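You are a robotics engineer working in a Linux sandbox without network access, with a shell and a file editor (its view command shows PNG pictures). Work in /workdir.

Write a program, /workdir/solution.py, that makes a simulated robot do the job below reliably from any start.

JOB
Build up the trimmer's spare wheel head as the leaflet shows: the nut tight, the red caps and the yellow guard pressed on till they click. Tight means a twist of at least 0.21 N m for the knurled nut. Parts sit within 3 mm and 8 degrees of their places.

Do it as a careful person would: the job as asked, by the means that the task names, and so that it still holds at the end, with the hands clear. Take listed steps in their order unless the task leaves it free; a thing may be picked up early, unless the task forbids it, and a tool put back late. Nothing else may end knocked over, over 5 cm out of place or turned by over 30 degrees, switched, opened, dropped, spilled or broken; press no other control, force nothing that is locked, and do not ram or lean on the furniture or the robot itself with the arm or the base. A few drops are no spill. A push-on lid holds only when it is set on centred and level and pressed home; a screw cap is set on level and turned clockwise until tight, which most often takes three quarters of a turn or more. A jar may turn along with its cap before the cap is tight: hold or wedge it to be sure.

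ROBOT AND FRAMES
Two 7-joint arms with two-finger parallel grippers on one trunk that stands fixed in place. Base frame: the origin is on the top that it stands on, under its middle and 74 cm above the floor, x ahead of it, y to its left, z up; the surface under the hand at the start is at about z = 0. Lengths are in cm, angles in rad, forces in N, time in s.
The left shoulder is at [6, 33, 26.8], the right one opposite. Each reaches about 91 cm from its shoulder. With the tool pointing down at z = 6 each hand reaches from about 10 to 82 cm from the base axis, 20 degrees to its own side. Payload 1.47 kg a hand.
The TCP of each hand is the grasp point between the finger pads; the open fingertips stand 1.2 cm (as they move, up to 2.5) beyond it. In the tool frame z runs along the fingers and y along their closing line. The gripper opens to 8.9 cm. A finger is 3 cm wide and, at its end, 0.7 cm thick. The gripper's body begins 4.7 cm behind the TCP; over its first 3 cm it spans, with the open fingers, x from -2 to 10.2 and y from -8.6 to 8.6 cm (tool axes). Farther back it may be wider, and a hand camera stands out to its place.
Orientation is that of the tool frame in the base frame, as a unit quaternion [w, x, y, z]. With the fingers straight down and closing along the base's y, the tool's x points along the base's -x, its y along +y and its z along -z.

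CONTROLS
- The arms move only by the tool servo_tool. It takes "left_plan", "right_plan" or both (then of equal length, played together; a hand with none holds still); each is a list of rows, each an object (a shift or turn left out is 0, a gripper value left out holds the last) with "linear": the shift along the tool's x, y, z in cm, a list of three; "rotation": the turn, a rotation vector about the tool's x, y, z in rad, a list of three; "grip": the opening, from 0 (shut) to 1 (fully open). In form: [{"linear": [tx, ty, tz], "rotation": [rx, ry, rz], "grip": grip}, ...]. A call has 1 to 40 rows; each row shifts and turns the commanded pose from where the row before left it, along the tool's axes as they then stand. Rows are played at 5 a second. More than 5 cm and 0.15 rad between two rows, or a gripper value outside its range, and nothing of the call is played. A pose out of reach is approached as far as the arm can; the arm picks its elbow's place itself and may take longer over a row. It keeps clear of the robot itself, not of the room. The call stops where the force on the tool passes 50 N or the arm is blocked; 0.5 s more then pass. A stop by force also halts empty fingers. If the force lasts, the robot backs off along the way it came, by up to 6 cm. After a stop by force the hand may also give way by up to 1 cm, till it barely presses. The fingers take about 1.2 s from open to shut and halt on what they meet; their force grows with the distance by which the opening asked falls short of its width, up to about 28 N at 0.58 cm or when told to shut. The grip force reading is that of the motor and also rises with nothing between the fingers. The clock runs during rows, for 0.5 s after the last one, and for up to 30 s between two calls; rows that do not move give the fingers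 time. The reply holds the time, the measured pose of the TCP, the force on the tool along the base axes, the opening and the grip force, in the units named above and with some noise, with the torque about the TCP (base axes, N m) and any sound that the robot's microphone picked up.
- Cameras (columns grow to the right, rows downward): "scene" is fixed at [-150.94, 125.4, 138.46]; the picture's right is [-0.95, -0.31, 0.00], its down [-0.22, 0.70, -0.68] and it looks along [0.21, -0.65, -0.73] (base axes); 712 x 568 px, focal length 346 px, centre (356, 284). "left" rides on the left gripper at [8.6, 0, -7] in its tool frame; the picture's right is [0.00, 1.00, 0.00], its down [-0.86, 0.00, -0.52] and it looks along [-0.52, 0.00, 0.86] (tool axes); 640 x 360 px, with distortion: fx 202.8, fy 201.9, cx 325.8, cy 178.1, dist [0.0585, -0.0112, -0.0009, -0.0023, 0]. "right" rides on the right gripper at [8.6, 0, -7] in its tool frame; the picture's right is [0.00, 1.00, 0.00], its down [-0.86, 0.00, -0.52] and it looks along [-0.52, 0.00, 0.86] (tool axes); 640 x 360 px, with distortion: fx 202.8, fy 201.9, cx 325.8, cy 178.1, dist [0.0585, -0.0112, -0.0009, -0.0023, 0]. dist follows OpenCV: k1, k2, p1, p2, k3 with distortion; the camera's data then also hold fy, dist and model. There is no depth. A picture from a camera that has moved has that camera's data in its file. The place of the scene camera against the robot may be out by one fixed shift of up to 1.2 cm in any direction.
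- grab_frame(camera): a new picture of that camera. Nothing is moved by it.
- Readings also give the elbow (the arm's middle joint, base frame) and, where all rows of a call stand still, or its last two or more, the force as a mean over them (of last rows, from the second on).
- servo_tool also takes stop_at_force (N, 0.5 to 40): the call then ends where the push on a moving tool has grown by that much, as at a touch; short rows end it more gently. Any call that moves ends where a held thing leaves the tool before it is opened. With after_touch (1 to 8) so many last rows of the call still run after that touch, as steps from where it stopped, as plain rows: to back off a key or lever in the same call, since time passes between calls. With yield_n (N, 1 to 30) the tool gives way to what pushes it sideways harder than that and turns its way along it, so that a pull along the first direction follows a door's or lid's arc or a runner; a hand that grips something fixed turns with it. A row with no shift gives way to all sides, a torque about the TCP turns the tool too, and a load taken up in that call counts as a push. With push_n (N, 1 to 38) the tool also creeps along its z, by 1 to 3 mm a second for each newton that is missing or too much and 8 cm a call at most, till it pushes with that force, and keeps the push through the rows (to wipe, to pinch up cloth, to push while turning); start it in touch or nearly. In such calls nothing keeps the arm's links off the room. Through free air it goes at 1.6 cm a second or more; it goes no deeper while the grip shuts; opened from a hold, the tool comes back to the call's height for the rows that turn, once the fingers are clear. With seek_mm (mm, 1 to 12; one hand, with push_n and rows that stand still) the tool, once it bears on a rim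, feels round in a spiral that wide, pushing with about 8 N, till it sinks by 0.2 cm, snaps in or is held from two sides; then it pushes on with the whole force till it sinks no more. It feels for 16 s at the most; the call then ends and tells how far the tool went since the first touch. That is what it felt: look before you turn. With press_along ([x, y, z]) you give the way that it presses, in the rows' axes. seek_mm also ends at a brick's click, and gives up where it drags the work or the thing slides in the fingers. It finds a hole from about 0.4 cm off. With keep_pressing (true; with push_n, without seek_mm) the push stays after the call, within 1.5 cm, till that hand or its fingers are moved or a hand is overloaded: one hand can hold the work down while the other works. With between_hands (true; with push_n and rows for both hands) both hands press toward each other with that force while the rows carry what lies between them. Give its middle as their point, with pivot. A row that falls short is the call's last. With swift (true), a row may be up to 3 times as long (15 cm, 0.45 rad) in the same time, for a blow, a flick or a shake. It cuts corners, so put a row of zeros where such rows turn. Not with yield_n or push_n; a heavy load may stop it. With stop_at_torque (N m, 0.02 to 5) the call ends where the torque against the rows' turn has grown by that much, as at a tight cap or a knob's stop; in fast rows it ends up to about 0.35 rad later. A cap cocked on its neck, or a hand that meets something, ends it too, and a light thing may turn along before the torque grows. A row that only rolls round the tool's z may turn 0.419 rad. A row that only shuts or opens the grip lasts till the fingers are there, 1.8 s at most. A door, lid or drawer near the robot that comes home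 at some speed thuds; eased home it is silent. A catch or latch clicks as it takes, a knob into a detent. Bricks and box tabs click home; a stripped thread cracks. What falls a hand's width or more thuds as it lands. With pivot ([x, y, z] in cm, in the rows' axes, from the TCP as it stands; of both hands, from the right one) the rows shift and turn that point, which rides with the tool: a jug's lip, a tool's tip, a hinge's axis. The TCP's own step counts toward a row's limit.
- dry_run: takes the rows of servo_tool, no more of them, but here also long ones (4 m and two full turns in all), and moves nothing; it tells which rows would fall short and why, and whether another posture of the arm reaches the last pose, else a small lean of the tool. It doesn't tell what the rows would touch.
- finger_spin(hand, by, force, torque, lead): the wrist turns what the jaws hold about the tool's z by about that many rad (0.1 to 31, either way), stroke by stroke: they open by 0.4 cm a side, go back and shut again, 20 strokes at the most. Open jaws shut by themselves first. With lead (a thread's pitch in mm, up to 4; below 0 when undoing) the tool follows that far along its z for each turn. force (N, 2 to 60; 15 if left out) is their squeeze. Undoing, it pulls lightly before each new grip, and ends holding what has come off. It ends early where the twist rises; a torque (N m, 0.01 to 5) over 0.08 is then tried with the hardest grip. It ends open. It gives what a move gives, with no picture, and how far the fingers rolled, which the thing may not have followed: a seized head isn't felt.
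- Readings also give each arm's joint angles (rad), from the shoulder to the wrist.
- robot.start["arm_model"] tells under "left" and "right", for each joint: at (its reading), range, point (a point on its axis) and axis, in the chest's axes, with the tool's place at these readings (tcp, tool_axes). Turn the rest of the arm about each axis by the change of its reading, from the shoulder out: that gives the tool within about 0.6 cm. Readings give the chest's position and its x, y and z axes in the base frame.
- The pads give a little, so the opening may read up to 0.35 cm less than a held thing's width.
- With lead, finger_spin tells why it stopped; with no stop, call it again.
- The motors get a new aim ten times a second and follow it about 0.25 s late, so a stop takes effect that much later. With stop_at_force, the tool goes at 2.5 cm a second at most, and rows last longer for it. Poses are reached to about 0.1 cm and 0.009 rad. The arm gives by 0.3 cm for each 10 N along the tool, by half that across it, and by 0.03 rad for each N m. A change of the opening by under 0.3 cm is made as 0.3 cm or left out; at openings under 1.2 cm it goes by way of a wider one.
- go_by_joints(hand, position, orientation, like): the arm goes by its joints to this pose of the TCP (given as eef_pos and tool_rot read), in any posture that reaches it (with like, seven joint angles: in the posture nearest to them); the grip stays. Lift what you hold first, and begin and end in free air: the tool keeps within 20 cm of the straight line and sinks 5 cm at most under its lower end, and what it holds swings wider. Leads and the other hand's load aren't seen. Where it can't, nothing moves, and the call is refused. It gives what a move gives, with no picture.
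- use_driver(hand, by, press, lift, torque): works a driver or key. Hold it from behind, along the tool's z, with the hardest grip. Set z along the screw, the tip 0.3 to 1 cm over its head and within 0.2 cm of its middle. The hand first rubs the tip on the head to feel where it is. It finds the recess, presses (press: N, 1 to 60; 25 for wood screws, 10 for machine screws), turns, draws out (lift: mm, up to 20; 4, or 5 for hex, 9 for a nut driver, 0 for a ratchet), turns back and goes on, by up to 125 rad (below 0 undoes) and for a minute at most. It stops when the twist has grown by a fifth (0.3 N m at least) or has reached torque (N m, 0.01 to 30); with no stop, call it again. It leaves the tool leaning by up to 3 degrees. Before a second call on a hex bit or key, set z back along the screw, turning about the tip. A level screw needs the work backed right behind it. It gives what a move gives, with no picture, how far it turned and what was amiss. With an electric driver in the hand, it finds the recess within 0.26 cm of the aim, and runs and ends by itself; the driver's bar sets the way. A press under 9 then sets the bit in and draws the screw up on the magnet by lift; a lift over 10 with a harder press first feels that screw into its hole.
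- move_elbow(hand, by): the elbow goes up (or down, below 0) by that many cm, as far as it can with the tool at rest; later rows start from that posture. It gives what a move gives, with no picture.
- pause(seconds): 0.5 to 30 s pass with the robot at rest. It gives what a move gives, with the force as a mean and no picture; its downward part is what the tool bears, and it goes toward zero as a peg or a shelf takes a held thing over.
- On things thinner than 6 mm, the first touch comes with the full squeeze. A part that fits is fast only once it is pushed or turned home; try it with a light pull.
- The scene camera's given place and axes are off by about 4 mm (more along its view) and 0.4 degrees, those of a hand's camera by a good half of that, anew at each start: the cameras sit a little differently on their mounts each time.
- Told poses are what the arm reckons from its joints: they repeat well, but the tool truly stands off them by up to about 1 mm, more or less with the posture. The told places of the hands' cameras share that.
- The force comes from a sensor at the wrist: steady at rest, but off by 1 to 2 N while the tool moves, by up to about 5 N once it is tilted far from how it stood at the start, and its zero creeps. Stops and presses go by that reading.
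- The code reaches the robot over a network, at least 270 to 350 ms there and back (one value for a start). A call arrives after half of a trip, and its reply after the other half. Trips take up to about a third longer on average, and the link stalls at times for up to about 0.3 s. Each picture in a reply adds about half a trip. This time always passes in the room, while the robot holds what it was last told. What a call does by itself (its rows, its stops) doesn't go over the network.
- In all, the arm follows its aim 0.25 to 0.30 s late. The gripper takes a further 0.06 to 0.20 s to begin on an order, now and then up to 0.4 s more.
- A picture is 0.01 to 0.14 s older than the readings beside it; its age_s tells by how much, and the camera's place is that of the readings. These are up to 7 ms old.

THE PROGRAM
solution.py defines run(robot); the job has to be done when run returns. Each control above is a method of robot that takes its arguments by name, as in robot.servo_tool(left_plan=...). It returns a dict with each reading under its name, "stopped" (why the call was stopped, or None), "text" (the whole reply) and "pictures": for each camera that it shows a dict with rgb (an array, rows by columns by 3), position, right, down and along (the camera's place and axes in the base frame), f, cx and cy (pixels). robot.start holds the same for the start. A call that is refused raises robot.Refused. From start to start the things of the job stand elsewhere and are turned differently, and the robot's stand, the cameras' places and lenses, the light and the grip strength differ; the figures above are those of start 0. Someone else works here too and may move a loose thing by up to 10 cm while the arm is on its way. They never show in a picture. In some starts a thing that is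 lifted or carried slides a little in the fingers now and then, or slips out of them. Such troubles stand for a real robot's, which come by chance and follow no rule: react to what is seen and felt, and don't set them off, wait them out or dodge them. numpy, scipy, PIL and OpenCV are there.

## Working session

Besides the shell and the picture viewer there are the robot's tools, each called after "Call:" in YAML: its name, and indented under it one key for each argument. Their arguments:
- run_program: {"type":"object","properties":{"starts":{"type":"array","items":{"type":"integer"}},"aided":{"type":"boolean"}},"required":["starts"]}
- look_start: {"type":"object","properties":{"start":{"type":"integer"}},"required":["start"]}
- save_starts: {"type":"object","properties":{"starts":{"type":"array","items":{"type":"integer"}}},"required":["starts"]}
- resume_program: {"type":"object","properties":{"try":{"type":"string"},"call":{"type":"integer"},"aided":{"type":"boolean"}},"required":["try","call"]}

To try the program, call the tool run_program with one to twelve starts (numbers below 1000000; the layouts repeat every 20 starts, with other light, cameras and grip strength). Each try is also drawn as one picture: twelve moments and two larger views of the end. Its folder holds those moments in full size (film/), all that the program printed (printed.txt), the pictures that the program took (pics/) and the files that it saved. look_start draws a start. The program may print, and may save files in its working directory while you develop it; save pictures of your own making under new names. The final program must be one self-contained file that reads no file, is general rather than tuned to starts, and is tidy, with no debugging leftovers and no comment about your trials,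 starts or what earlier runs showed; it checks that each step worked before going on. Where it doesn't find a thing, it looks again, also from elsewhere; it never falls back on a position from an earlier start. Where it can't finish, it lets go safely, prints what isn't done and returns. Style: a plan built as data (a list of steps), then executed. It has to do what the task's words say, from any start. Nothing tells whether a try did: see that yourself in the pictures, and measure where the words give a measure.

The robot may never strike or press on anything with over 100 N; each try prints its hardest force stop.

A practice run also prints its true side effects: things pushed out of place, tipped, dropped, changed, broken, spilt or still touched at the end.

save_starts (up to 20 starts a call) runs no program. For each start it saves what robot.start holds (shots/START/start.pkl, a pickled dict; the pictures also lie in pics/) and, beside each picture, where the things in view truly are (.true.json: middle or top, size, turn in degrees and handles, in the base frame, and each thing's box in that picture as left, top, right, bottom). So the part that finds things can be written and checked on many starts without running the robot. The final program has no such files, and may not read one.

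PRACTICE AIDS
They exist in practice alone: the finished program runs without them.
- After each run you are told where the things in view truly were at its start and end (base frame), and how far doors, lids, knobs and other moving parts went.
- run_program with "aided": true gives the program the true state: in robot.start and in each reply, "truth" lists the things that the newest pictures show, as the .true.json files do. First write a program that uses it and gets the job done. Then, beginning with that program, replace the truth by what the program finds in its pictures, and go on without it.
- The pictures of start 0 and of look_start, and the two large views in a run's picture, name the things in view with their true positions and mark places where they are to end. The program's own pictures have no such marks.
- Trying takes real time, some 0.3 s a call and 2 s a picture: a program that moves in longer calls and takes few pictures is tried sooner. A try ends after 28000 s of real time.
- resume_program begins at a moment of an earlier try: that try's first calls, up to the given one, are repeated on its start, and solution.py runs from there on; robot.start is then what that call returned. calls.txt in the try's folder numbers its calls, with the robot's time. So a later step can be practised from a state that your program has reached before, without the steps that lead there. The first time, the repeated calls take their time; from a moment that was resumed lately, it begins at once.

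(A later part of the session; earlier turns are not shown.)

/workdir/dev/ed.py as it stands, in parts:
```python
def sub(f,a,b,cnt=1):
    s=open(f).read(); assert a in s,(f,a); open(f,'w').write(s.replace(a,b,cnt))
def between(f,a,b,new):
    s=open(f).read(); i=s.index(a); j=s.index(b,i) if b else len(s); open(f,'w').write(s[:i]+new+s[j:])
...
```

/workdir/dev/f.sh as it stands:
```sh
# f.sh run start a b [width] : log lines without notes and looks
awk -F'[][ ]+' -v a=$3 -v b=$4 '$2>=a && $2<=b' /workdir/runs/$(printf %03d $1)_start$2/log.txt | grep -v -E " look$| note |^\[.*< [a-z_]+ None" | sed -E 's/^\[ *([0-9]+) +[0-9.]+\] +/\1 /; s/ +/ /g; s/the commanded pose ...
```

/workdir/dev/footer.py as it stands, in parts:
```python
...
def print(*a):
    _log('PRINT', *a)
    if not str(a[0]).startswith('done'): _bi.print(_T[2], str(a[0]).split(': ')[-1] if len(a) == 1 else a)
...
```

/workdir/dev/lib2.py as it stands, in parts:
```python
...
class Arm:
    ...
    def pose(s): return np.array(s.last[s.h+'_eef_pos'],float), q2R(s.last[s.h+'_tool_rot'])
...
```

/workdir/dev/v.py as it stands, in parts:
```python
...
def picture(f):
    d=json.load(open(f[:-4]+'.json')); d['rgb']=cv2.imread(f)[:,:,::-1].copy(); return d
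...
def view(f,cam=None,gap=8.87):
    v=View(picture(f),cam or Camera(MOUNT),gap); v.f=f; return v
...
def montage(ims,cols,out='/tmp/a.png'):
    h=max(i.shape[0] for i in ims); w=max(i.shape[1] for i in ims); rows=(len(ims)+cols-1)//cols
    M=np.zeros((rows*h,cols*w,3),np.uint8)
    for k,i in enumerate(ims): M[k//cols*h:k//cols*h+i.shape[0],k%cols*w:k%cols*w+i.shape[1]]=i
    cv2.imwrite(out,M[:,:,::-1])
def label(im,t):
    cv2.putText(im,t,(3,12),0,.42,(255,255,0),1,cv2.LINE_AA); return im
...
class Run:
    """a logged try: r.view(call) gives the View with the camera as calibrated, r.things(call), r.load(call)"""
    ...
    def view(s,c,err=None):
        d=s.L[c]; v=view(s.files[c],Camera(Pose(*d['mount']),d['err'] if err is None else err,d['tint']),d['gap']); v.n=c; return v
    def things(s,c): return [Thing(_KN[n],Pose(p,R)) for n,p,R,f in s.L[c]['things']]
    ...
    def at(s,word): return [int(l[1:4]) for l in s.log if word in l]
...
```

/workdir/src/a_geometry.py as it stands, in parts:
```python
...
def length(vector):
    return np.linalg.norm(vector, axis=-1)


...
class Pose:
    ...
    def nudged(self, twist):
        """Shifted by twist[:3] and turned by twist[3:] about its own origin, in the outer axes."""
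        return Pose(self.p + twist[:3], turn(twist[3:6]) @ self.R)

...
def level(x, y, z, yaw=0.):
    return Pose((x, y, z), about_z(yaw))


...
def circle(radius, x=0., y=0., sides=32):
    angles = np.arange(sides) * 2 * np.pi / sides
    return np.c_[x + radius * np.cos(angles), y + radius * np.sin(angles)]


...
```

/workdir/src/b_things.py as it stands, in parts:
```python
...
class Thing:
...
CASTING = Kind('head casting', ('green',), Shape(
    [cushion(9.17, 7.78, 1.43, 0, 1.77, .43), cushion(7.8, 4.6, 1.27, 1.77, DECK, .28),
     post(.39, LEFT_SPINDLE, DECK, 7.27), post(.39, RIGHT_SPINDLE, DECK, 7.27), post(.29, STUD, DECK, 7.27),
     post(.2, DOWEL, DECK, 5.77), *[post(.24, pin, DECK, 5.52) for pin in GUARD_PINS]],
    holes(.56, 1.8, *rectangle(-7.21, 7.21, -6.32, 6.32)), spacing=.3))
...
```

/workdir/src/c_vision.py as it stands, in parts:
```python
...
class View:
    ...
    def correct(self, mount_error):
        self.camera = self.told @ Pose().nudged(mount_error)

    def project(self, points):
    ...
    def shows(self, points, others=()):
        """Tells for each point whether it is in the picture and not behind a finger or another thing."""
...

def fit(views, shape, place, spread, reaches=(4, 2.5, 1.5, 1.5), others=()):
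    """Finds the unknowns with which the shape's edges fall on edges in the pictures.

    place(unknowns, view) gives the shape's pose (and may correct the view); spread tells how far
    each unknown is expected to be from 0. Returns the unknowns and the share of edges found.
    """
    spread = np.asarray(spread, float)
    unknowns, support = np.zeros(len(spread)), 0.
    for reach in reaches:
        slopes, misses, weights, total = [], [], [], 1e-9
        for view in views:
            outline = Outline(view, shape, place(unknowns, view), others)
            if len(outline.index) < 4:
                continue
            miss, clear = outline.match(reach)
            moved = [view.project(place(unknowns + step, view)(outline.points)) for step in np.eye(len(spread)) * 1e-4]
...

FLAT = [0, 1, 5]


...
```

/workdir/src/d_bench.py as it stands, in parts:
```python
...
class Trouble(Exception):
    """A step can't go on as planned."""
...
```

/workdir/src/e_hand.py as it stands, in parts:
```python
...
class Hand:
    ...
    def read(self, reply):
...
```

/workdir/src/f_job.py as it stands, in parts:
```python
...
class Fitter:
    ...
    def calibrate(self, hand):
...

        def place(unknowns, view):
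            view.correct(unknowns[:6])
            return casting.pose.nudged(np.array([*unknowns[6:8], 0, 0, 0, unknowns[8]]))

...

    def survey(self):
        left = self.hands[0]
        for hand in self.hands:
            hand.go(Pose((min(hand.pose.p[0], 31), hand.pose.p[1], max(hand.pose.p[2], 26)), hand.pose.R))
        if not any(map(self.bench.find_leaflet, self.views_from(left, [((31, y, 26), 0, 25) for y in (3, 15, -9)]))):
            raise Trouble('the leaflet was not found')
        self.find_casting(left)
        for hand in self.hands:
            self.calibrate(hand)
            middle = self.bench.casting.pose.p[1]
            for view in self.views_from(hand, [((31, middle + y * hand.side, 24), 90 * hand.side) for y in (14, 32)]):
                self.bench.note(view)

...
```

```bash
cd /workdir && cat dev/footer.py; head -60 runs/024_start121/log.txt | cut -c1-250; grep -h -i "calib" runs/024_*/log.txt | cut -c1-200
```

```text
# ================================================================ DEV LOGGING
import json as _json, time as _time, traceback as _tb, builtins as _bi, pickle as _pk
np.set_printoptions(precision=3, suppress=True, linewidth=250)
_LOG = open('log.txt', 'w'); _T = [0., None, 0, [], {}]
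def _log(*a): _bi.print(f'[{_T[2]:3d} {_T[0]:6.1f}]', *a, file=_LOG, flush=True)
def print(*a):
    _log('PRINT', *a)
    if not str(a[0]).startswith('done'): _bi.print(_T[2], str(a[0]).split(': ')[-1] if len(a) == 1 else a)
def _s(x):
    if isinstance(x, Pose):
        if x.R[2, 2] < -.2 and getattr(x, 'tool', True):
            yaw, lean = attitude(x); return f'T({x.p.round(2)} y{yaw:.1f} l{np.degrees(lean[:2]).round(1)})'
        return f'P({x.p.round(3)} y{x.yaw:.1f} t{x.tilt:.1f})'
    if isinstance(x, Thing): return f'<{x.kind.name} {x.pose.p.round(3)} y{x.pose.yaw:.1f} t{x.pose.tilt:.1f} s{x.score:.2f}>'
    if isinstance(x, Grasp): return f'G({_s(x.pose)} gap{x.gap:.1f} sd{x.rest_pitch}{x.ready} c{x.cost:.1f})'
    if isinstance(x, (Hand, Kind)): return x.name
    if isinstance(x, Step): return x.what[:25]
    if isinstance(x, View): return f'v{x.n}'
    if isinstance(x, (list, tuple)): return '[' + ' '.join(_s(i) for i in x[:12]) + ']'
    if isinstance(x, (float, np.floating)): return f'{x:.3f}'
    if isinstance(x, Shape) or callable(x): return '_'
    return str(x)
class _Proxy:
    def __init__(s, r): s.r = r; s.start = r.start; s.Refused = r.Refused
    def __getattr__(s, name):
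        def call(**k):
            _T[2] += 1
            r = getattr(s.r, name)(**k)
            _T[0] = r.get('time', _T[0]); h = 'left' if 'left_plan' in k or 'left' in k.values() else 'right'
            if r.get('truth'):
                _T[3].append((_T[2], _T[0], h, r.get(h + '_eef_pos'), r.get(h + '_tool_rot'), r.get(h + '_finger_gap'), [(t['name'], t['centre'], t['yaw'], t['tilt']) for t in r['truth']]))
            extra = [l[:260] for l in r['text'].split('\n') if not l.startswith(('time', 'left_', 'right_', 'chest', 'left joint', 'right joint', 'head'))]
            if name == 'dry_run':
                if 'every row' not in r['text']: _log('   dry', extra)
            elif name != 'grab_frame':
                if name == 'finger_spin' or 'push_n' in k: extra.append(('M', r[h + '_moment']))
                w, x, y, z = r[h + '_tool_rot']; P = Pose(r[h + '_eef_pos'], Rotation.from_quat([x, y, z, w]).as_matrix())
                _log('  ', h[0], name[:5], len(k.get(h + '_plan', '')), {a: b for a, b in k.items() if 'plan' not in a} or '', _s(P), 'F', r[h + '_contact_force'], 'gap', r[h + '_finger_gap'], 'j', np.round(r[h + '_joint angles'], 1)[[0, 1, 2, 6]], extra or '')
            return r
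        return call
def _wrap(owner, name, after=None):
    f = owner[name] if isinstance(owner, dict) else getattr(owner, name)
    def g(*a, **k):
        b = a if isinstance(owner, dict) else a[1:]
        _log('>', name, _s(b)); t = _time.process_time(); r = f(*a, **k)
        _log('<', name, _s(r), f'cpu{_time.process_time() - t:.1f}', after(*a) if after else ''); return r
    if isinstance(owner, dict): owner[name] = g
    else: setattr(owner, name, g)
_look = Hand.look
def _l(self):
    v = _look(self); v.n = _T[2]; _T[4][v.n] = dict(h=self.name, gap=self.gap, err=self.camera.error, mount=(self.camera.mount.p, self.camera.mount.R), tint=self.camera.bench_tint,
        load=self.load and (self.load.kind.name, self.load.pose.p, self.load.pose.R), things=[(t.kind.name, t.pose.p, t.pose.R, i >= len(_F[0].bench.things) - len(_F[0].bench.mounted)) for i, t in enumerate(_F[0].bench.things)]); _log('   look'); return v
Hand.look = _l
_F = []
_init = Fitter.__init__
def _i(self, r): _init(self, r); _F.append(self)
Fitter.__init__ = _i
for _n in 'inspect make_room close_on set_down check_hold set_on press_home screw_tight check_seat empty_hand do'.split():
    if hasattr(Fitter, _n): _wrap(Fitter, _n)
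for _p in PLAN: _p.finish = getattr(Fitter, _p.finish.__name__)
_wrap(Fitter, 'calibrate', lambda s, h: (h.camera.error, _s(s.bench.casting)))
_note = Bench.note
def _n2(self, view):
    t = _time.process_time(); r = _note(self, view); _log('   note', f'cpu{_time.process_time() - t:.1f}', ' '.join(f'{t.kind.name.split()[-1 if "wheel" not in t.kind.name else 0]}{t.middle[:2].round(1)}t{t.pose.tilt:.0f}s{t.score:.2f}' for t in self.boards + self.loose)); return r
Bench.note = _n2
_refit = refit
def refit(views, thing, *a, **k):
    r = _refit(views, thing, *a, **k)
    import sys
    c = sys._getframe(1).f_code.co_name
    if c in ('close_on', 'check_hold', 'check_seat'):
        ax = k.get('axes', np.eye(3))
        _log('     refit', c, _s(r[0]), 'd', ax.T @ (r[0].pose.p - thing.pose.p), np.degrees(ax.T @ turn_vector(r[0].pose.R @ thing.pose.R.T)).round(1), f'sup{r[1]:.2f}', 'fill', [round(float(v.fill(r[0])), 2) for v in views])
    return r
_run = run
def run(robot):
    try: _run(_Proxy(robot))
    except Exception: _log(_tb.format_exc()); _bi.print(_tb.format_exc()[-600:])
    _pk.dump((_T[3], _T[4]), open('dev.pkl', 'wb')); _bi.print('end at call', _T[2], 'time', _T[0], 'cpu', round(_time.process_time()))
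[  1    1.7]    l servo 4  T([30.97  2.92 30.88] y0.0 l[0.1 0. ]) F [0.1, 0.0, 0.0] gap 8.87 j [ 0.6 -0.3  0.3 -2.3] 
[  2    3.5]    r servo 4  T([ 30.92 -41.9   26.79] y0.1 l[-0.  -0.1]) F [0.3, -0.2, 0.4] gap 8.87 j [-1.  -0.9  0.5  2.4] 
[  4   12.0]    r servo 36  T([ 29.11 -48.08  23.94] y-90.0 l[-0.2  0.1]) F [0.4, 0.2, 0.5] gap 8.87 j [ 0.1 -0.8 -0.5 -1.8] 
[  6   14.1]    l servo 4  T([31.02  2.96 26.04] y0.2 l[ -0.2 -25.2]) F [0.1, 0.9, 0.2] gap 8.87 j [ 0.6 -0.5  0.4 -2.1] 
[  7   14.1]    look
[  9   19.3]    l servo 16  T([30.97 -0.88 23.97] y90.1 l[-0.  -0.2]) F [-0.2, 0.1, -0.4] gap 8.87 j [ 0.3 -0.2  0.6 -0.7] 
[ 10   19.3]    look
[ 10   19.3] > calibrate [left]
[ 12   23.9]    l servo 13  T([35.27 -3.63 13.4 ] y-0.6 l[-0.2  0.3]) F [-0.2, -0.4, 0.0] gap 8.87 j [ 0.4  0.1  0.6 -2.2] 
[ 13   23.9]    look
[ 15   28.4]    l servo 13  T([33.25 -1.54 13.56] y90.4 l[-0.2  0. ]) F [0.0, -0.1, -0.2] gap 8.87 j [ 0.4  0.   0.5 -0.6] 
[ 16   28.4]    look
[ 18   32.8]    l servo 12  T([31.26 -3.57 13.55] y-180.0 l[-0.3 -0.1]) F [0.0, -0.2, -0.2] gap 8.87 j [0.5 0.1 0.5 1. ] 
[ 19   32.8]    look
[ 19   32.8] < calibrate None cpu0.3 (array([-0.258, -0.23 ,  0.412, -0.003, -0.001,  0.001]), '<head casting [33.379 -3.476  0.   ] y-0.1 t0.0 s1.00>')
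[ 21   37.4]    l servo 13  T([30.95 10.57 24.  ] y89.9 l[-0.3 -0. ]) F [-0.1, -0.3, -0.3] gap 8.87 j [ 0.6 -0.5  0.1 -0.9] 
[ 22   37.4]    look
[ 22   37.4]    note cpu1.3 board[32.5 25.1]t0s0.83 guide[30.6 31.5]t0s0.82 guard[37.  29.3]t0s0.75 cap[33.3 21.7]t0s0.68 shield[26.3 17.8]t6s0.68 block[38.3 20.5]t0s0.68 bush[25.  30.3]t0s0.47
[ 24   41.6]    l servo 4  T([30.95 28.49 23.85] y90.0 l[0.2 0.2]) F [-0.1, -0.5, -0.3] gap 8.87 j [ 0.4 -0.8 -0.2 -1.3] 
[ 25   41.6]    look
[ 25   41.6]    note cpu0.8 board[32.5 25.1]t0s0.83 shield[26.3 17.8]t6s0.68 guard[36.9 29.3]t0s0.78 guide[30.6 31.5]t0s0.76 block[38.2 20.6]t0s0.72 cap[33.2 21.7]t0s0.68 bush[25.  30.3]t0s0.48
[ 25   41.6] > calibrate [right]
[ 27   45.5]    l servo 5  T([28.96 47.97 24.02] y90.1 l[0.2 0.2]) F [-0.2, -0.6, -0.3] gap 8.87 j [ 0.2 -0.9 -0.6 -1.7] 
[ 29   50.2]    r servo 13  T([35.36 -3.55 13.47] y-0.1 l[0.1 0. ]) F [0.0, -0.4, 0.4] gap 8.87 j [ 1.  -0.  -0.2 -2.3] 
[ 30   50.2]    look
[ 32   55.4]    r servo 12  T([33.33 -5.42 13.5 ] y-89.8 l[ 0.2 -0.2]) F [0.0, -0.2, -0.2] gap 8.87 j [ 0.9 -0.1 -0.1 -0.8] 
[ 33   55.4]    look
[ 35   60.0]    r servo 13  T([31.45 -3.47 13.42] y179.9 l[0. 0.]) F [-0.5, -0.1, 0.5] gap 8.87 j [ 0.8 -0.1  0.1  0.8] 
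[ 36   60.0]    look
[ 36   60.0] < calibrate None cpu0.3 (array([ 0.002,  0.082,  0.062, -0.008,  0.001,  0.   ]), '<head casting [33.076 -3.045  0.   ] y-0.2 t0.0 s1.00>')
[ 38   64.6]    r servo 13  T([ 31.03 -17.    24.  ] y-89.8 l[-0.1  0.2]) F [-0.3, -0.4, -0.1] gap 8.87 j [ 0.9 -0.7 -0.3 -0.8] 
[ 39   64.6]    look
[ 39   64.6]    note cpu1.5 board[32.5 25.1]t0s0.83 board[ 29.6 -31.6]t0s0.86 shield[26.3 17.8]t6s0.68 guard[36.9 29.3]t0s0.78 guide[30.6 31.5]t0s0.76 block[38.2 20.6]t0s0.72 cap[33.2 21.7]t0s0.68 bush[25.  30.3]t0s0.48 nut[ 26.1 -31.9]t0s0.78 feed[ 
[ 41   69.0]    r servo 5  T([ 30.9  -35.09  24.03] y-90.1 l[0. 0.]) F [0.0, -0.2, -0.2] gap 8.87 j [ 0.7 -1.  -0.6 -1.1] 
[ 42   69.0]    look
[ 42   69.0]    note cpu0.9 board[32.5 25.1]t0s0.83 board[ 29.6 -31.6]t0s0.86 shield[26.3 17.8]t6s0.68 guard[36.9 29.3]t0s0.78 guide[30.6 31.5]t0s0.76 block[38.2 20.6]t0s0.72 cap[33.2 21.7]t0s0.68 bush[25.  30.3]t0s0.48 nut[ 26.2 -31.8]t0s0.73 feed[ 
[ 42   69.0] > do [bush on the left spindle]
[ 42   69.0] > inspect [right <flanged bush [ 35.47  -38.405   0.9  ] y24.9 t0.0 s0.51>]
[ 44   72.7]    r servo 4  T([ 35.47 -38.45   9.98] y-108.0 l[-0.2 -0.6]) F [0.0, 0.2, 0.3] gap 8.87 j [ 0.7 -0.6 -0.9 -1. ] 
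[ 45   72.7]    look
[ 47   76.6]    r servo 10  T([ 35.48 -38.45   9.88] y-36.0 l[ 0.3 -0.1]) F [-0.1, -0.5, 0.3] gap 8.87 j [ 0.9 -0.8 -1.1 -2.1] 
[ 48   76.6]    look
[ 48   76.6]    note cpu0.7 board[32.5 25.1]t0s0.83 board[ 29.6 -31.6]t0s0.86 shield[26.3 17.8]t6s0.68 guard[36.9 29.3]t0s0.78 guide[30.6 31.5]t0s0.76 block[38.2 20.6]t0s0.72 cap[33.2 21.7]t0s0.68 bush[25.  30.3]t0s0.48 pinch[ 29.5 -26.6]t0s0.70 nut[
[ 48   76.6]    note cpu0.4 board[32.5 25.1]t0s0.83 board[ 29.6 -31.6]t0s0.86 shield[26.3 17.8]t6s0.68 guard[36.9 29.3]t0s0.78 guide[30.6 31.5]t0s0.76 block[38.2 20.6]t0s0.72 cap[33.2 21.7]t0s0.68 bush[25.  30.3]t0s0.48 pinch[ 29.5 -26.6]t0s0.70 nut[
[ 48   76.6] < inspect [<flanged bush [ 35.368 -38.238   0.928] y-0.5 t0.1 s0.72> [v45 v48]] cpu2.9 
[ 50   82.4]    r servo 2  T([ 35.39 -38.24   9.2 ] y-45.5 l[ 0.3 -0. ]) F [0.0, -0.3, -0.2] gap 2.87 j [ 0.9 -0.7 -1.1 -1.9] 
[ 50   82.4] > close_on [right <flanged bush [ 35.368 -38.238   0.928] y-0.5 t0.1 s0.72> G(T([ 35.37 -38.25   4.2 ] y-45.5 l[0.1 0.1]) gap2.9 sd0True c0.5) [v45 v48]]
[ 51   83.7]    r servo 1  T([ 35.29 -38.24   7.19] y-45.5 l[0.1 0.2]) F [-0.2, 0.1, 0.0] gap 2.87 j [ 0.9 -0.6 -1.2 -1.9] 
[ 52   86.2]    r servo 8 {'stop_at_force': 4} T([ 35.4  -38.24   4.26] y-45.5 l[0.1 0.2]) F [-0.1, -0.4, 0.5] gap 2.87 j [ 1.  -0.5 -1.4 -1.9] 
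[ 53   86.2]    look
[ 53   86.2]      refit close_on <flanged bush [ 35.38  -38.248   0.922] y-0.5 t0.1 s0.72> d [ 0.012 -0.01  -0.006] [ 0. -0. -0.] sup0.55 fill [1.0]
[ 53   86.2]      refit close_on <flanged bush [ 35.369 -38.237   0.937] y-0.5 t0.1 s0.72> d [0.001 0.001 0.009] [-0. -0. -0.] sup0.61 fill [0.93, 0.98, 1.0]
[ 54   88.5]    r servo 1  T([ 35.4  -38.24   4.26] y-45.5 l[0.1 0.2]) F [0.0, -0.3, 0.6] gap 1.28 j [ 1.  -0.5 -1.4 -1.9] 
[ 55   90.1]    r servo 3  T([ 35.43 -38.26   5.78] y-45.5 l[0.1 0.2]) F [-0.5, -0.2, 0.0] gap 1.28 j [ 1.  -0.6 -1.3 -1.9] 
[ 55   90.1] < close_on None cpu0.1 
[ 55   90.1] > set_on [right bush on the left spindle]
[ 57   92.3]    r servo 4  T([ 35.39 -38.26  15.13] y-45.5 l[0.1 0.2]) F [0.1, 0.1, -0.3] gap 1.28 j [ 0.8 -0.8 -0.9 -1.9] 
[ 58   96.3]    r servo 15  T([33.01 -1.62 15.08] y-119.8 l[-0.1  0.3]) F [-0.5, 0.2, 0.2] gap 1.28 j [ 1.2 -0.1 -0.3 -0.2] 
[ 59   97.4]    r servo 1  T([33.07 -1.69 13.14] y-120.3 l[ 0.1 -0.1]) F [0.1, -0.4, 0.3] gap 1.28 j [ 1.2 -0.  -0.3 -0.2] 
[ 60   98.7]    r servo 2  T([33.05 -1.57 11.36] y-120.3 l[ 0.1 -0.1]) F [-0.2, 0.0, 0.0] gap 1.28 j [ 1.2 -0.  -0.3 -0.2] 
[ 10   13.7] > calibrate [left]
[ 19   26.3] < calibrate None cpu0.3 (array([ 0.028, -0.081, -0.134, -0.003, -0.005, -0.004]), '<head casting [33.058  6.937  0.   ] y0.1 t0.0 s1.00>')
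[ 25   34.8] > calibrate [right]
[ 36   51.8] < calibrate None cpu0.3 (array([-0.089,  0.14 , -0.348, -0.005,  0.003,  0.001]), '<head casting [32.932  7.1    0.   ] y-0.0 t0.0 s1.00>')
[ 10   19.3] > calibrate [left]
[ 19   32.8] < calibrate None cpu0.3 (array([-0.258, -0.23 ,  0.412, -0.003, -0.001,  0.001]), '<head casting [33.379 -3.476  0.   ] y-0.1 t0.0 s1.00>')
[ 25   41.6] > calibrate [right]
[ 36   60.0] < calibrate None cpu0.3 (array([ 0.002,  0.082,  0.062, -0.008,  0.001,  0.   ]), '<head casting [33.076 -3.045  0.   ] y-0.2 t0.0 s1.00>')
[ 10   14.0] > calibrate [left]
[ 19   27.2] < calibrate None cpu0.3 (array([ 0.022,  0.115, -0.29 , -0.004,  0.004,  0.   ]), '<head casting [27.971 12.025 -0.   ] y0.0 t0.0 s1.00>')
[ 25   36.6] > calibrate [right]
[ 36   54.0] < calibrate None cpu0.3 (array([-0.198, -0.132,  0.351,  0.   , -0.002, -0.001]), '<head casting [28.064 11.988 -0.   ] y-0.3 t0.0 s1.00>')
[ 10   14.0] > calibrate [left]
[ 19   27.1] < calibrate None cpu0.3 (array([-0.036,  0.109, -0.087, -0.001,  0.001,  0.   ]), '<head casting [28.07   1.982  0.   ] y-0.2 t0.0 s1.00>')
[ 25   36.3] > calibrate [right]
[ 36   53.6] < calibrate None cpu0.3 (array([ 0.22 ,  0.091, -0.099, -0.004,  0.004,  0.003]), '<head casting [27.939  2.054  0.   ] y-0.1 t0.0 s1.00>')
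[ 10   13.8] > calibrate [left]
[ 19   27.4] < calibrate None cpu0.3 (array([ 0.11 , -0.027,  0.127, -0.   ,  0.003,  0.001]), '<head casting [33.054  6.93   0.   ] y-0.0 t0.0 s1.00>')
[ 25   37.0] > calibrate [right]
[ 36   53.5] < calibrate None cpu0.3 (array([ 0.056, -0.184,  0.224, -0.001,  0.001,  0.   ]), '<head casting [33.052  7.071  0.   ] y-0.3 t0.0 s1.00>')
[ 10   18.9] > calibrate [left]
[ 19   32.0] < calibrate None cpu0.3 (array([-0.072, -0.043,  0.353, -0.003,  0.   ,  0.   ]), '<head casting [33.062 -8.051 -0.   ] y-0.2 t0.0 s1.00>')
[ 25   41.1] > calibrate [right]
[ 36   59.5] < calibrate None cpu0.3 (array([-0.023, -0.223,  0.416, -0.005, -0.   ,  0.   ]), '<head casting [32.948 -7.855 -0.   ] y-0.1 t0.0 s1.00>')
[ 10   13.8] > calibrate [left]
[ 19   27.3] < calibrate None cpu0.3 (array([ 0.072,  0.102, -0.413,  0.001,  0.003,  0.001]), '<head casting [33.043  6.873 -0.   ] y-0.0 t0.0 s1.00>')
[ 25   35.9] > calibrate [right]
[ 36   53.7] < calibrate None cpu0.3 (array([ 0.082, -0.27 , -0.609, -0.004,  0.004,  0.002]), '<head casting [32.94   7.053 -0.   ] y-0.0 t0.0 s1.00>')
[ 10   14.0] > calibrate [left]
[ 19   26.7] < calibrate None cpu0.3 (array([-0.085, -0.035, -0.203, -0.007, -0.002, -0.001]), '<head casting [33.103  6.928  0.   ] y-0.4 t0.0 s1.00>')
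[ 25   34.6] > calibrate [right]
[ 36   51.9] < calibrate None cpu0.3 (array([ 0.227, -0.166,  0.239, -0.001, -0.   , -0.   ]), '<head casting [33.011  7.068  0.   ] y0.1 t0.0 s1.00>')
[ 10   13.8] > calibrate [left]
[ 19   27.2] < calibrate None cpu0.3 (array([-0.115,  0.06 ,  0.273, -0.001, -0.002,  0.   ]), '<head casting [32.918  7.049  0.   ] y-0.1 t0.0 s1.00>')
[ 25   37.3] > calibrate [right]
[ 36   53.8] < calibrate None cpu0.3 (array([ 0.219, -0.139,  0.365, -0.   ,  0.001,  0.   ]), '<head casting [32.897  6.923  0.   ] y0.1 t0.0 s1.00>')
[ 10   13.9] > calibrate [left]
[ 19   26.6] < calibrate None cpu0.3 (array([ 0.066,  0.05 , -0.143, -0.004,  0.004,  0.003]), '<head casting [33.017 -2.892 -0.   ] y-0.0 t0.0 s1.00>')
[ 25   36.7] > calibrate [right]
[ 37   56.3] < calibrate None cpu0.3 (array([-0.067, -0.081, -0.002, -0.008,  0.002, -0.001]), '<head casting [32.934 -3.083 -0.   ] y-0.2 t0.0 s1.00>')
```

```bash
cd /workdir && ls runs | sed 's/_start.*//' | uniq -c | tr '\n' ' '; cat > dev/cal.py <<'E'
# calibration on logged views, from perturbed first readings:  cal.py runs...
exec(open('/workdir/dev/v.py').read())
import time
def cal_sets(runs):
    for run in runs:
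        for d in sorted(glob.glob(f'/workdir/runs/{run:03d}_start*')):
            st=int(d.split('start')[-1])
            try: r=Run(run,st)
            except Exception as e: continue
            a=r.at('> calibrate'); b=r.at('< calibrate')
            for c0,c1 in zip(a,b):
                cs=[c for c in r.calls if c0<c<=c1]
                cast=[t for t in r.things(cs[0]) if t.kind is CASTING][0]
                yield r,st,cs,cast
def old(views,casting):
    def place(u,view):
        view.correct(u[:6]); return casting.pose.nudged(np.array([*u[6:8],0,0,0,u[8]]))
    u,s=fit(views,CASTING.shape,place,[.25]*3+[.005]*3+[.4,.4,.01],(10,7,4,2.5,1.5,1.5))
    return u[:6],place(u,views[0]),s
if __name__=='__main__':
  for r,st,cs,cast in cal_sets(map(int,sys.argv[1:])):
    views=[r.view(c,np.zeros(6)) for c in cs]
    truth=np.round(cast.pose.p[:2]-[3,2],0); truth=np.array([5*np.round((cast.pose.p[0]-3)/5)+3,5*np.round((cast.pose.p[1]-2)/5)+2])
    out=[]
    for off in [None,(0,0),(.6,0),(-.6,0),(0,.6),(0,-.6)]:
        c=cast if off is None else Thing(CASTING,level(*(truth+off),0,0))
        e,p,s=old(views,c); out.append(f'{length(p.p[:2]-truth):.2f}/{s:.2f}')
    print(st,r.L[cs[0]]['h'][0],(cast.pose.p[:2]-truth).round(2),round(cast.pose.yaw,1),' '.join(out),flush=True)
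E
python dev/cal.py 24 15
```

```text
      1 002       1 003       1 004       1 005       1 006       1 007      10 008      10 009       1 010       6 011       3 012       3 013       8 014      12 015       1 016       1 017       6 018       8 019       4 020       1 021       1 022       1 023      10 024 120 l [-0.13 -0.03] -0.1 0.09/0.61 0.09/0.61 0.16/0.48 0.09/0.61 0.09/0.61 0.09/0.61
120 r [ 0.06 -0.06] 0.1 0.12/0.59 0.12/0.59 0.12/0.44 0.12/0.59 0.12/0.59 0.12/0.59
121 l [ 0.28 -0.59] -0.3 0.61/0.35 0.12/0.62 0.52/0.35 0.53/0.29 0.47/0.30 0.44/0.34
121 r [ 0.38 -0.48] -0.1 0.09/0.59 0.09/0.59 0.09/0.59 0.09/0.59 0.09/0.59 0.08/0.44
122 l [ 0.14 -0.01] 0.1 0.04/0.57 0.04/0.57 0.04/0.57 0.04/0.57 0.04/0.57 0.04/0.57
122 r [-0.03  0.03] 0.0 0.06/0.60 0.06/0.60 0.07/0.60 0.68/0.29 0.06/0.60 0.06/0.60
123 l [ 0.12 -0.07] -0.1 0.07/0.68 0.07/0.68 0.07/0.68 0.07/0.68 0.07/0.68 0.07/0.68
123 r [ 0.07 -0.02] -0.2 0.08/0.56 0.08/0.56 0.67/0.23 0.08/0.56 0.08/0.55 0.06/0.42
124 l [ 0.3  -0.14] 0.0 0.09/0.58 0.09/0.58 0.09/0.51 0.06/0.41 0.09/0.58 0.09/0.58
124 r [ 0.05 -0.07] -0.0 0.09/0.60 0.09/0.60 0.09/0.60 0.09/0.60 0.09/0.60 0.09/0.60
125 l [ 0.16 -0.08] -0.3 0.08/0.64 0.09/0.49 0.08/0.62 0.08/0.64 0.09/0.48 0.08/0.64
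125 r [ 0.06 -0.05] -0.2 0.15/0.65 0.15/0.65 0.08/0.45 0.15/0.65 0.15/0.65 0.15/0.47
126 l [ 0.32 -0.04] 0.0 0.13/0.67 0.13/0.67 0.13/0.67 0.13/0.67 0.13/0.67 0.13/0.67
126 r [ 0.04 -0.13] -0.0 0.08/0.47 0.08/0.47 0.53/0.23 0.08/0.47 0.08/0.47 0.08/0.47
127 l [-0.02 -0.21] -0.3 0.13/0.54 0.13/0.54 0.13/0.54 0.13/0.54 0.13/0.54 0.13/0.54
127 r [ 0.1  -0.07] -0.4 0.07/0.65 0.07/0.65 0.21/0.46 0.07/0.65 0.07/0.65 0.07/0.65
128 l [-0.19  0.01] -0.1 0.10/0.63 0.10/0.63 0.05/0.46 0.10/0.63 0.05/0.46 0.09/0.63
128 r [-0.08  0.05] -0.1 0.13/0.57 0.13/0.57 0.73/0.26 0.13/0.57 0.13/0.57 0.11/0.41
129 l [0.23 0.03] 0.0 0.11/0.65 0.11/0.65 0.11/0.65 0.11/0.65 0.11/0.65 0.11/0.65
129 r [0.02 0.11] -0.0 0.11/0.63 0.11/0.63 0.10/0.62 0.11/0.63 0.11/0.63 0.11/0.63
61 l [0.04 0.14] -0.3 0.15/0.71 0.15/0.71 0.15/0.71 0.15/0.71 0.15/0.71 0.15/0.71
61 r [-0.09  0.12] -0.2 0.10/0.58 0.10/0.58 0.09/0.58 0.10/0.58 0.09/0.58 0.09/0.58
62 l [ 0.12 -0.21] 0.3 0.12/0.59 0.12/0.59 0.15/0.46 0.12/0.59 0.15/0.41 0.12/0.59
62 r [-0.   -0.12] 0.1 0.04/0.68 0.04/0.68 0.04/0.68 0.04/0.68 0.04/0.68 0.04/0.68
63 l [ 0.07 -0.05] 0.2 0.09/0.67 0.09/0.67 0.09/0.67 0.09/0.67 0.09/0.67 0.09/0.67
63 r [0.09 0.01] 0.2 0.10/0.63 0.10/0.63 0.10/0.63 0.10/0.63 0.10/0.63 0.10/0.63
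65 l [ 0.12 -0.21] -0.2 0.11/0.63 0.11/0.63 0.44/0.35 0.11/0.63 0.12/0.46 0.11/0.63
65 r [-0.05 -0.1 ] -0.1 0.06/0.65 0.06/0.65 0.06/0.65 0.06/0.65 0.06/0.65 0.06/0.65
67 l [-0.07  0.21] 0.0 0.05/0.56 0.05/0.56 0.11/0.41 0.05/0.56 0.05/0.56 0.05/0.56
67 r [-0.03 -0.04] -0.1 0.06/0.66 0.06/0.66 0.06/0.66 0.06/0.66 0.06/0.66 0.06/0.66
70 l [ 0.51 -0.06] -0.1 0.06/0.64 0.06/0.64 0.06/0.64 0.06/0.64 0.06/0.64 0.06/0.64
70 r [-0.04  0.05] -0.1 0.09/0.56 0.09/0.56 0.09/0.56 0.09/0.56 0.09/0.56 0.09/0.56
71 l [-0.14  0.41] 0.0 0.07/0.62 0.07/0.62 0.22/0.36 0.07/0.62 0.07/0.62 0.07/0.62
71 r [0.01 0.07] 0.0 0.09/0.63 0.09/0.63 0.67/0.28 0.09/0.63 0.09/0.63 0.09/0.63
73 l [-0.22  0.1 ] 0.1 0.11/0.57 0.11/0.57 0.08/0.37 0.11/0.57 0.11/0.54 0.11/0.57
73 r [-0.11  0.03] -0.2 0.10/0.58 0.10/0.57 0.10/0.58 0.10/0.58 0.10/0.58 0.10/0.58
74 l [ 0.46 -0.04] 0.2 0.10/0.56 0.10/0.56 0.10/0.56 0.89/0.25 0.10/0.56 0.10/0.56
74 r [0.1  0.02] 0.1 0.02/0.56 0.02/0.56 0.02/0.56 0.02/0.56 0.02/0.56 0.02/0.56
75 l [0.4  0.16] -0.0 0.06/0.59 0.06/0.59 0.06/0.58 0.06/0.59 0.06/0.59 0.06/0.59
75 r [0.02 0.05] -0.0 0.11/0.50 0.11/0.50 0.08/0.33 0.11/0.50 0.11/0.50 0.11/0.50
78 l [ 0.04 -0.19] 0.2 0.11/0.66 0.11/0.66 0.11/0.65 0.11/0.66 0.11/0.66 0.11/0.66
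78 r [-0.11 -0.01] 0.2 0.04/0.58 0.04/0.58 0.22/0.37 0.42/0.33 0.04/0.58 0.04/0.58
79 l [-0.09 -0.43] 0.2 0.11/0.60 0.11/0.51 0.42/0.30 0.17/0.48 0.11/0.49 0.18/0.50
79 r [-0.02 -0.11] -0.1 0.08/0.53 0.08/0.53 0.08/0.53 0.08/0.53 0.08/0.53 0.08/0.53
```

```bash
cd /workdir && cp -r src src_v4 && cat dev/ed.py && python - <<'E'
exec(open('/workdir/dev/ed.py').read())
sub(V,"def fit(views, shape, place, spread, reaches=(4, 2.5, 1.5, 1.5), others=()):","def fit(views, shape, place, spread, reaches=(4, 2.5, 1.5, 1.5), others=(), guess=0.):")
sub(V,"unknowns, support = np.zeros(len(spread)), 0.","unknowns, support = np.zeros(len(spread)) + guess, 0.")
sub(V,'''FLAT = [0, 1, 5]
''','''def mount_error(views, casting):
    """The error of a camera's mount and the casting's pose with which the views agree best, and the share of edges found."""
    def place(unknowns, view):
        view.correct(unknowns[:6])
        return casting.pose.nudged(np.array([*unknowns[6:8], 0, 0, 0, unknowns[8]]))

    def fit_from(guess):
        return fit(views, CASTING.shape, place, [.25] * 3 + [.005] * 3 + [.5, .5, .01], (10, 7, 4, 2.5, 1.5, 1.5), guess=guess)

    best, jolts = fit_from(0.), .5 * np.eye(9)[[2, 6, 7]]       # jolted out of a fit to the wrong ones of the parallel edges
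    for jolt in [*jolts, *-jolts] * 2:
        best = max(best, fit_from(best[0] + jolt), key=lambda result: result[1])
    return best[0][:6], place(best[0], views[0]), best[1]


FLAT = [0, 1, 5]
''')
between(J,'''
        def place(unknowns, view):
            view.correct(unknowns[:6])''','''    def survey(self):''','''        hand.camera.error, casting.pose, support = mount_error(views, casting)
        if support < .35:
            raise Trouble(f'the {hand.name} camera could not be checked on the casting')

''')
E
grep -n "def calibrate" -A14 src/f_job.py
cat > /tmp/t.py <<'E'
exec(open('/workdir/dev/cal.py').read().split("if __name__")[0])
for r,st,cs,cast in cal_sets(map(int,sys.argv[1:])):
    views=[r.view(c,np.zeros(6)) for c in cs]
    truth=np.array([5*np.round((cast.pose.p[0]-3)/5)+3,5*np.round((cast.pose.p[1]-2)/5)+2])
    out=[]; t0=time.time()
    for off in [None,(.9,0),(-.7,.7),(0,-.9)]:
        c=cast if off is None else Thing(CASTING,level(*(truth+off),0,0))
        e,p,s=mount_error(views,c); out.append(f'{length(p.p[:2]-truth):.2f}/{s:.2f}')
    print(st,r.L[cs[0]]['h'][0],' '.join(out),f'{(time.time()-t0)/4:.1f}s',flush=True)
E
(python /tmp/t.py 24 > /tmp/o1 &  python /tmp/t.py 15 > /tmp/o2; wait); cat /tmp/o1 /tmp/o2
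```

```text
def sub(f,a,b,cnt=1):
    s=open(f).read(); assert a in s,(f,a); open(f,'w').write(s.replace(a,b,cnt))
def between(f,a,b,new):
    s=open(f).read(); i=s.index(a); j=s.index(b,i) if b else len(s); open(f,'w').write(s[:i]+new+s[j:])
G,B,V,D,H,J=['/workdir/src/'+n+'.py' for n in 'a_geometry b_things c_vision d_bench e_hand f_job'.split()]
166:    def calibrate(self, hand):
167-        """Finds how the hand's camera sits on its mount, from views of the casting with the tool turned."""
168-        casting = self.bench.casting
169-        yaws = np.array([0, 90, 180]) * hand.side
170-        views = list(self.views_from(hand, [(casting.pose((0, 0, CLEAR)) + about_z(yaw) @ (2, 0, 0), yaw) for yaw in yaws]))
171-        hand.camera.error, casting.pose, support = mount_error(views, casting)
172-        if support < .35:
173-            raise Trouble(f'the {hand.name} camera could not be checked on the casting')
174-
175-    def survey(self):
176-        left = self.hands[0]
177-        for hand in self.hands:
178-            hand.go(Pose((min(hand.pose.p[0], 31), hand.pose.p[1], max(hand.pose.p[2], 26)), hand.pose.R))
179-        if not any(map(self.bench.find_leaflet, self.views_from(left, [((31, y, 26), 0, 25) for y in (3, 15, -9)]))):
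180-            raise Trouble('the leaflet was not found')
120 l 0.09/0.61 0.09/0.61 0.09/0.61 0.09/0.61 1.4s
120 r 0.12/0.59 0.12/0.59 0.12/0.59 0.12/0.59 1.4s
121 l 0.12/0.62 0.12/0.62 0.12/0.62 0.12/0.62 1.4s
121 r 0.09/0.59 0.09/0.59 0.09/0.59 0.09/0.59 1.3s
122 l 0.04/0.57 0.04/0.57 0.04/0.57 0.04/0.57 1.3s
122 r 0.07/0.60 0.07/0.60 0.07/0.60 0.07/0.60 1.3s
123 l 0.07/0.68 0.07/0.68 0.07/0.68 0.07/0.68 1.4s
123 r 0.08/0.56 0.08/0.56 0.08/0.56 0.08/0.56 1.4s
124 l 0.09/0.58 0.09/0.58 0.09/0.58 0.09/0.58 1.3s
124 r 0.09/0.60 0.09/0.60 0.09/0.60 0.09/0.60 1.3s
125 l 0.08/0.64 0.08/0.64 0.08/0.64 0.08/0.64 1.3s
125 r 0.15/0.65 0.15/0.65 0.15/0.65 0.15/0.65 1.3s
126 l 0.13/0.67 0.13/0.67 0.13/0.67 0.13/0.67 1.3s
126 r 0.08/0.47 0.08/0.47 0.08/0.47 0.08/0.47 1.3s
127 l 0.13/0.54 0.13/0.54 0.13/0.54 0.13/0.54 1.3s
127 r 0.07/0.65 0.07/0.65 0.07/0.65 0.07/0.65 1.2s
128 l 0.10/0.63 0.10/0.63 0.10/0.63 0.10/0.63 1.2s
128 r 0.13/0.57 0.13/0.57 0.13/0.57 0.13/0.57 1.2s
129 l 0.11/0.65 0.11/0.65 0.11/0.65 0.11/0.65 1.2s
129 r 0.11/0.63 0.11/0.63 0.11/0.63 0.11/0.63 1.2s
61 l 0.15/0.71 0.15/0.71 0.15/0.71 0.15/0.71 1.4s
61 r 0.09/0.59 0.09/0.59 0.10/0.58 0.09/0.58 1.3s
62 l 0.12/0.59 0.12/0.59 0.12/0.59 0.12/0.59 1.3s
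62 r 0.04/0.68 0.04/0.68 0.04/0.68 0.04/0.68 1.3s
63 l 0.09/0.67 0.09/0.67 0.09/0.67 0.09/0.67 1.3s
63 r 0.10/0.63 0.10/0.63 0.10/0.63 0.10/0.63 1.3s
65 l 0.11/0.63 0.11/0.63 0.11/0.63 0.11/0.63 1.3s
65 r 0.06/0.65 0.06/0.65 0.06/0.65 0.06/0.65 1.3s
67 l 0.05/0.56 0.05/0.56 0.05/0.56 0.05/0.56 1.3s
67 r 0.06/0.66 0.06/0.66 0.06/0.66 0.06/0.66 1.3s
70 l 0.06/0.64 0.06/0.64 0.06/0.64 0.06/0.64 1.3s
70 r 0.09/0.56 0.09/0.56 0.09/0.56 0.09/0.56 1.3s
71 l 0.07/0.62 0.07/0.62 0.07/0.62 0.07/0.62 1.3s
71 r 0.09/0.63 0.09/0.63 0.09/0.63 0.09/0.63 1.3s
73 l 0.11/0.57 0.11/0.57 0.11/0.57 0.11/0.57 1.3s
73 r 0.10/0.58 0.10/0.58 0.10/0.58 0.10/0.58 1.2s
74 l 0.10/0.56 0.10/0.56 0.10/0.56 0.10/0.56 1.2s
74 r 0.02/0.56 0.02/0.56 0.02/0.56 0.02/0.56 1.2s
75 l 0.06/0.59 0.06/0.59 0.06/0.59 0.06/0.59 1.2s
75 r 0.11/0.50 0.11/0.50 0.11/0.50 0.11/0.50 1.3s
78 l 0.11/0.66 0.11/0.66 0.11/0.66 0.11/0.66 1.3s
78 r 0.04/0.58 0.04/0.58 0.04/0.58 0.04/0.58 1.4s
79 l 0.11/0.66 0.11/0.66 0.11/0.66 0.11/0.66 1.3s
79 r 0.08/0.53 0.08/0.53 0.08/0.53 0.08/0.53 1.3s
```

```bash
cd /workdir && bash dev/f.sh 24 120 180 240 200 | grep -v servo; echo; bash dev/f.sh 24 123 42 75 200 | grep -v servo; echo; grep -n "through\|blocked\|force" runs/024_start127/log.txt | grep -v stop_at_force | cut -c1-330 | head; bash dev/f.sh 24 127 780 790 300
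```

```text
186 < inspect [<spindle cap [28.555 38.672 0.972] y14.9 t0.8 s0.74> [v183 v186]] cpu2.2 
188 > close_on [left <spindle cap [28.555 38.672 0.972] y14.9 t0.8 s0.74> G(T([28.57 38.63 3.95] y149.9 l[-0.5 -0.6]) gap3.3 sd0True c0.2) [v183 v186]]
191 refit close_on <spindle cap [28.602 38.706 0.97 ] y14.9 t0.8 s0.74> d [ 0.047 0.034 -0.002] [-0. -0. -0.] sup0.07 fill [0.0]
191 PRINT red cap pressed on the left spindle: the spindle cap was not between the fingers
191 > empty_hand []
192 > inspect [right <spindle cap [ 27.322 -15.246 0.9 ] y15.7 t0.0 s0.77>]
200 < inspect [<spindle cap [ 27.473 -15.259 0.881] y-1.0 t0.2 s0.73> [v197 v200]] cpu1.2 
202 > close_on [right <spindle cap [ 27.473 -15.259 0.881] y-1.0 t0.2 s0.73> G(T([ 27.47 -15.25 3.86] y-76.0 l[ 0.1 -0.2]) gap3.3 sd0True c0.2) [v197 v200]]
205 refit close_on <spindle cap [ 27.488 -15.277 0.89 ] y-1.0 t0.2 s0.73> d [ 0.015 -0.017 0.009] [0. 0. 0.] sup0.58 fill [1.0]
205 refit close_on <spindle cap [ 27.472 -15.263 0.897] y-1.0 t0.2 s0.73> d [-0. -0.004 0.016] [-0. -0. -0.] sup0.66 fill [1.0, 1.0, 1.0]
207 > set_on [right red cap pressed on the le]
210 > check_hold [right]
211 refit check_hold <spindle cap [32.84 8.516 8.136] y-45.0 t0.6 s1.00> d [-0.078 -0.011 -0.009] [-0. -0.4 -0. ] sup0.64 fill [0.8]
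211 refit check_hold <head casting [32.953 7.051 0.036] y-0.0 t0.0 s1.00> d [-0.014 -0.077 -0.007] [-0. 0. -0.] sup0.48 fill [0.68]
214 > press_home [right red cap pressed on the le]
222 PRINT done: red cap pressed on the left spindle
222 > do [red cap pressed on the ri]
222 > inspect [left <spindle cap [28.555 38.672 0.972] y14.9 t0.8 s0.74>]
231 PRINT red cap pressed on the right spindle: no spindle cap was where it had been seen
231 > empty_hand []
232 > inspect [left <spindle cap [32.699 42.226 0.9 ] y0.8 t0.0 s0.72>]
238 < inspect [<spindle cap [32.699 42.173 0.922] y0.1 t0.2 s0.71> [v235 v238]] cpu2.6 
238 > inspect [right <spindle cap [32.699 42.226 0.9 ] y0.8 t0.0 s0.72>]
238 < inspect [None []] cpu0.0 
238 > make_room [<spindle cap [32.699 42.226 0.9 ] y0.8 t0.0 s0.72>]
238 > inspect [left <finger guard [35.221 42.201 0.9 ] y-2.3 t0.0 s0.78>]

42 > do [bush on the left spindle]
42 > inspect [left <flanged bush [11.674 9.699 0. ] y-0.1 t0.0 s0.81>]
54 < inspect [<flanged bush [11.71 9.629 -0.001] y24.9 t0.2 s0.77> [v49 v54]] cpu2.9 
56 > close_on [left <flanged bush [11.71 9.629 -0.001] y24.9 t0.2 s0.77> G(T([11.7 9.64 3.27] y39.9 l[-0.2 -0. ]) gap2.9 sd0True c0.2) [v49 v54]]
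59 refit close_on <flanged bush [11.667 9.616 -0.003] y24.9 t0.2 s0.77> d [-0.043 -0.012 -0.003] [-0. -0. 0.] sup0.04 fill [0.0]
59 PRINT bush on the left spindle: the flanged bush was not between the fingers
59 > empty_hand []
60 > inspect [left <flanged bush [11.71 9.629 -0.001] y24.9 t0.2 s0.77>]

860:[787 1195.3]    r servo 10  T([ 61.97 -60.49  10.6 ] y-73.9 l[ -0.5 -13.5]) F [-2.3, -1.2, 0.8] gap 8.89 j [ 1.9 -1.6 -1.3 -1.6] ['stops so far: 1, the hardest at 50 N', 'stopped in row 10 (right hand): the force on the tool passed its limit at 50 N (the readings are from after the stop); the commanded pose is now the measur
862:[788 1198.7] PRINT pinch wheel on the right bush: the right hand did not get through
923:[851 1290.8]    r servo 10  T([ 61.99 -60.36  10.53] y-73.1 l[ -0.6 -13.2]) F [-1.9, -0.7, -0.4] gap 8.89 j [ 1.9 -1.6 -1.3 -1.6] ['stops so far: 2, the hardest at 50 N', 'stopped in row 10 (right hand): the force on the tool passed its limit at 50 N (the readings are from after the stop); the commanded pose is now the measu
925:[852 1293.5] PRINT pinch wheel on the right bush: the right hand did not get through
782 l servo 4 T([32.01 42.84 19.99] y-179.8 l[0. 0.3]) F [-1.8, -1.5, 0.4] gap 8.84 j [-0.2 -0.7 -0.2 -0.2] 
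783 > inspect [right <pinch wheel [ 66.784 -63.284 1.29 ] y-144.3 t90.0 s0.35>]
785 l servo 13 T([29.04 48.05 24.04] y89.8 l[0.2 0. ]) F [-1.7, -1.0, 0.8] gap 8.84 j [ 0.1 -0.8 -0.6 -1.7] 
787 r servo 10 T([ 61.97 -60.49 10.6 ] y-73.9 l[ -0.5 -13.5]) F [-2.3, -1.2, 0.8] gap 8.89 j [ 1.9 -1.6 -1.3 -1.6] ['stops so far: 1, the hardest at 50 N', 'stopped in row 10 (right hand): the force on the tool passed its limit at 50 N (the readings are from after the stop); 
788 r servo 9 T([ 29.2 -47.86 24.43] y-89.5 l[-0.3 -0.2]) F [-0.3, 0.0, 0.2] gap 8.89 j [ 1.2 -1.7 -0.8 -1. ] ['stops so far: 1, the hardest at 50 N']
788 PRINT pinch wheel on the right bush: the right hand did not get through
788 > empty_hand []
789 r servo 1 T([ 29.2 -47.86 24.43] y-89.5 l[-0.2 -0.1]) F [-0.2, 0.0, 0.2] gap 8.89 j [ 1.2 -1.7 -0.8 -1. ] ['stops so far: 1, the hardest at 50 N']
```

```bash
cd /workdir && cat > /tmp/t.py <<'E'
exec(open('/workdir/dev/v.py').read())
r=Run(24,127)
print([l[:400] for l in r.log if '66.8' in l or '[ 66.' in l][:2])
cs=[c for c in r.calls if 725<c<783]
ims=[]
for c in cs:
    v=r.view(c); p=np.array([[66.8,-63.3,1.3]])
    if v.shows(p)[0]:
        im=(255*(picture(v.f)['rgb']/255)**.7).astype(np.uint8).copy(); q=v.project(p)[0].astype(int); cv2.circle(im,tuple(q.tolist()),14,(255,0,0),1); ims.append(label(im[::-1,::-1].copy(),str(c)))
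print(len(ims))
montage(ims[-2:],2)
E
python /tmp/t.py; ls runs/024_start127/pics | head -5
```

```text
['[735 1113.0]    note cpu0.5 board[32.4 35.6]t0s0.83 board[ 33.4 -24.5]t0s0.89 guard[36.8 41.6]t0s0.81 guide[26.  41.5]t0s0.73 cap[31.7 33.4]t0s0.70 block[37.8 30.9]t0s0.65 pinch[ 29.8 -10.6]t90s0.00 nut[ 37.8 -26.1]t0s0.83 cap[ 38.4 -19.7]t0s0.72 pinch[ 66.3 -63.6]t90s0.35', '[740 1120.4]    note cpu1.2 board[32.4 35.6]t0s0.83 board[ 33.4 -24.5]t0s0.89 guard[36.8 41.6]t0s0.81 pinch[ 29.8 -10.6]t90s0.00 nut[ 37.8 -26.1]t0s0.83 cap[ 38.4 -19.7]t0s0.72 pinch[ 66.3 -63.6]t90s0.35 cap[32.1 33.7]t0s0.68 guide[26.4 41.7]t0s0.67 block[38.3 31. ]t0s0.55']
3
000_left.json
000_left.png
000_right.json
000_right.png
000_scene.json
```

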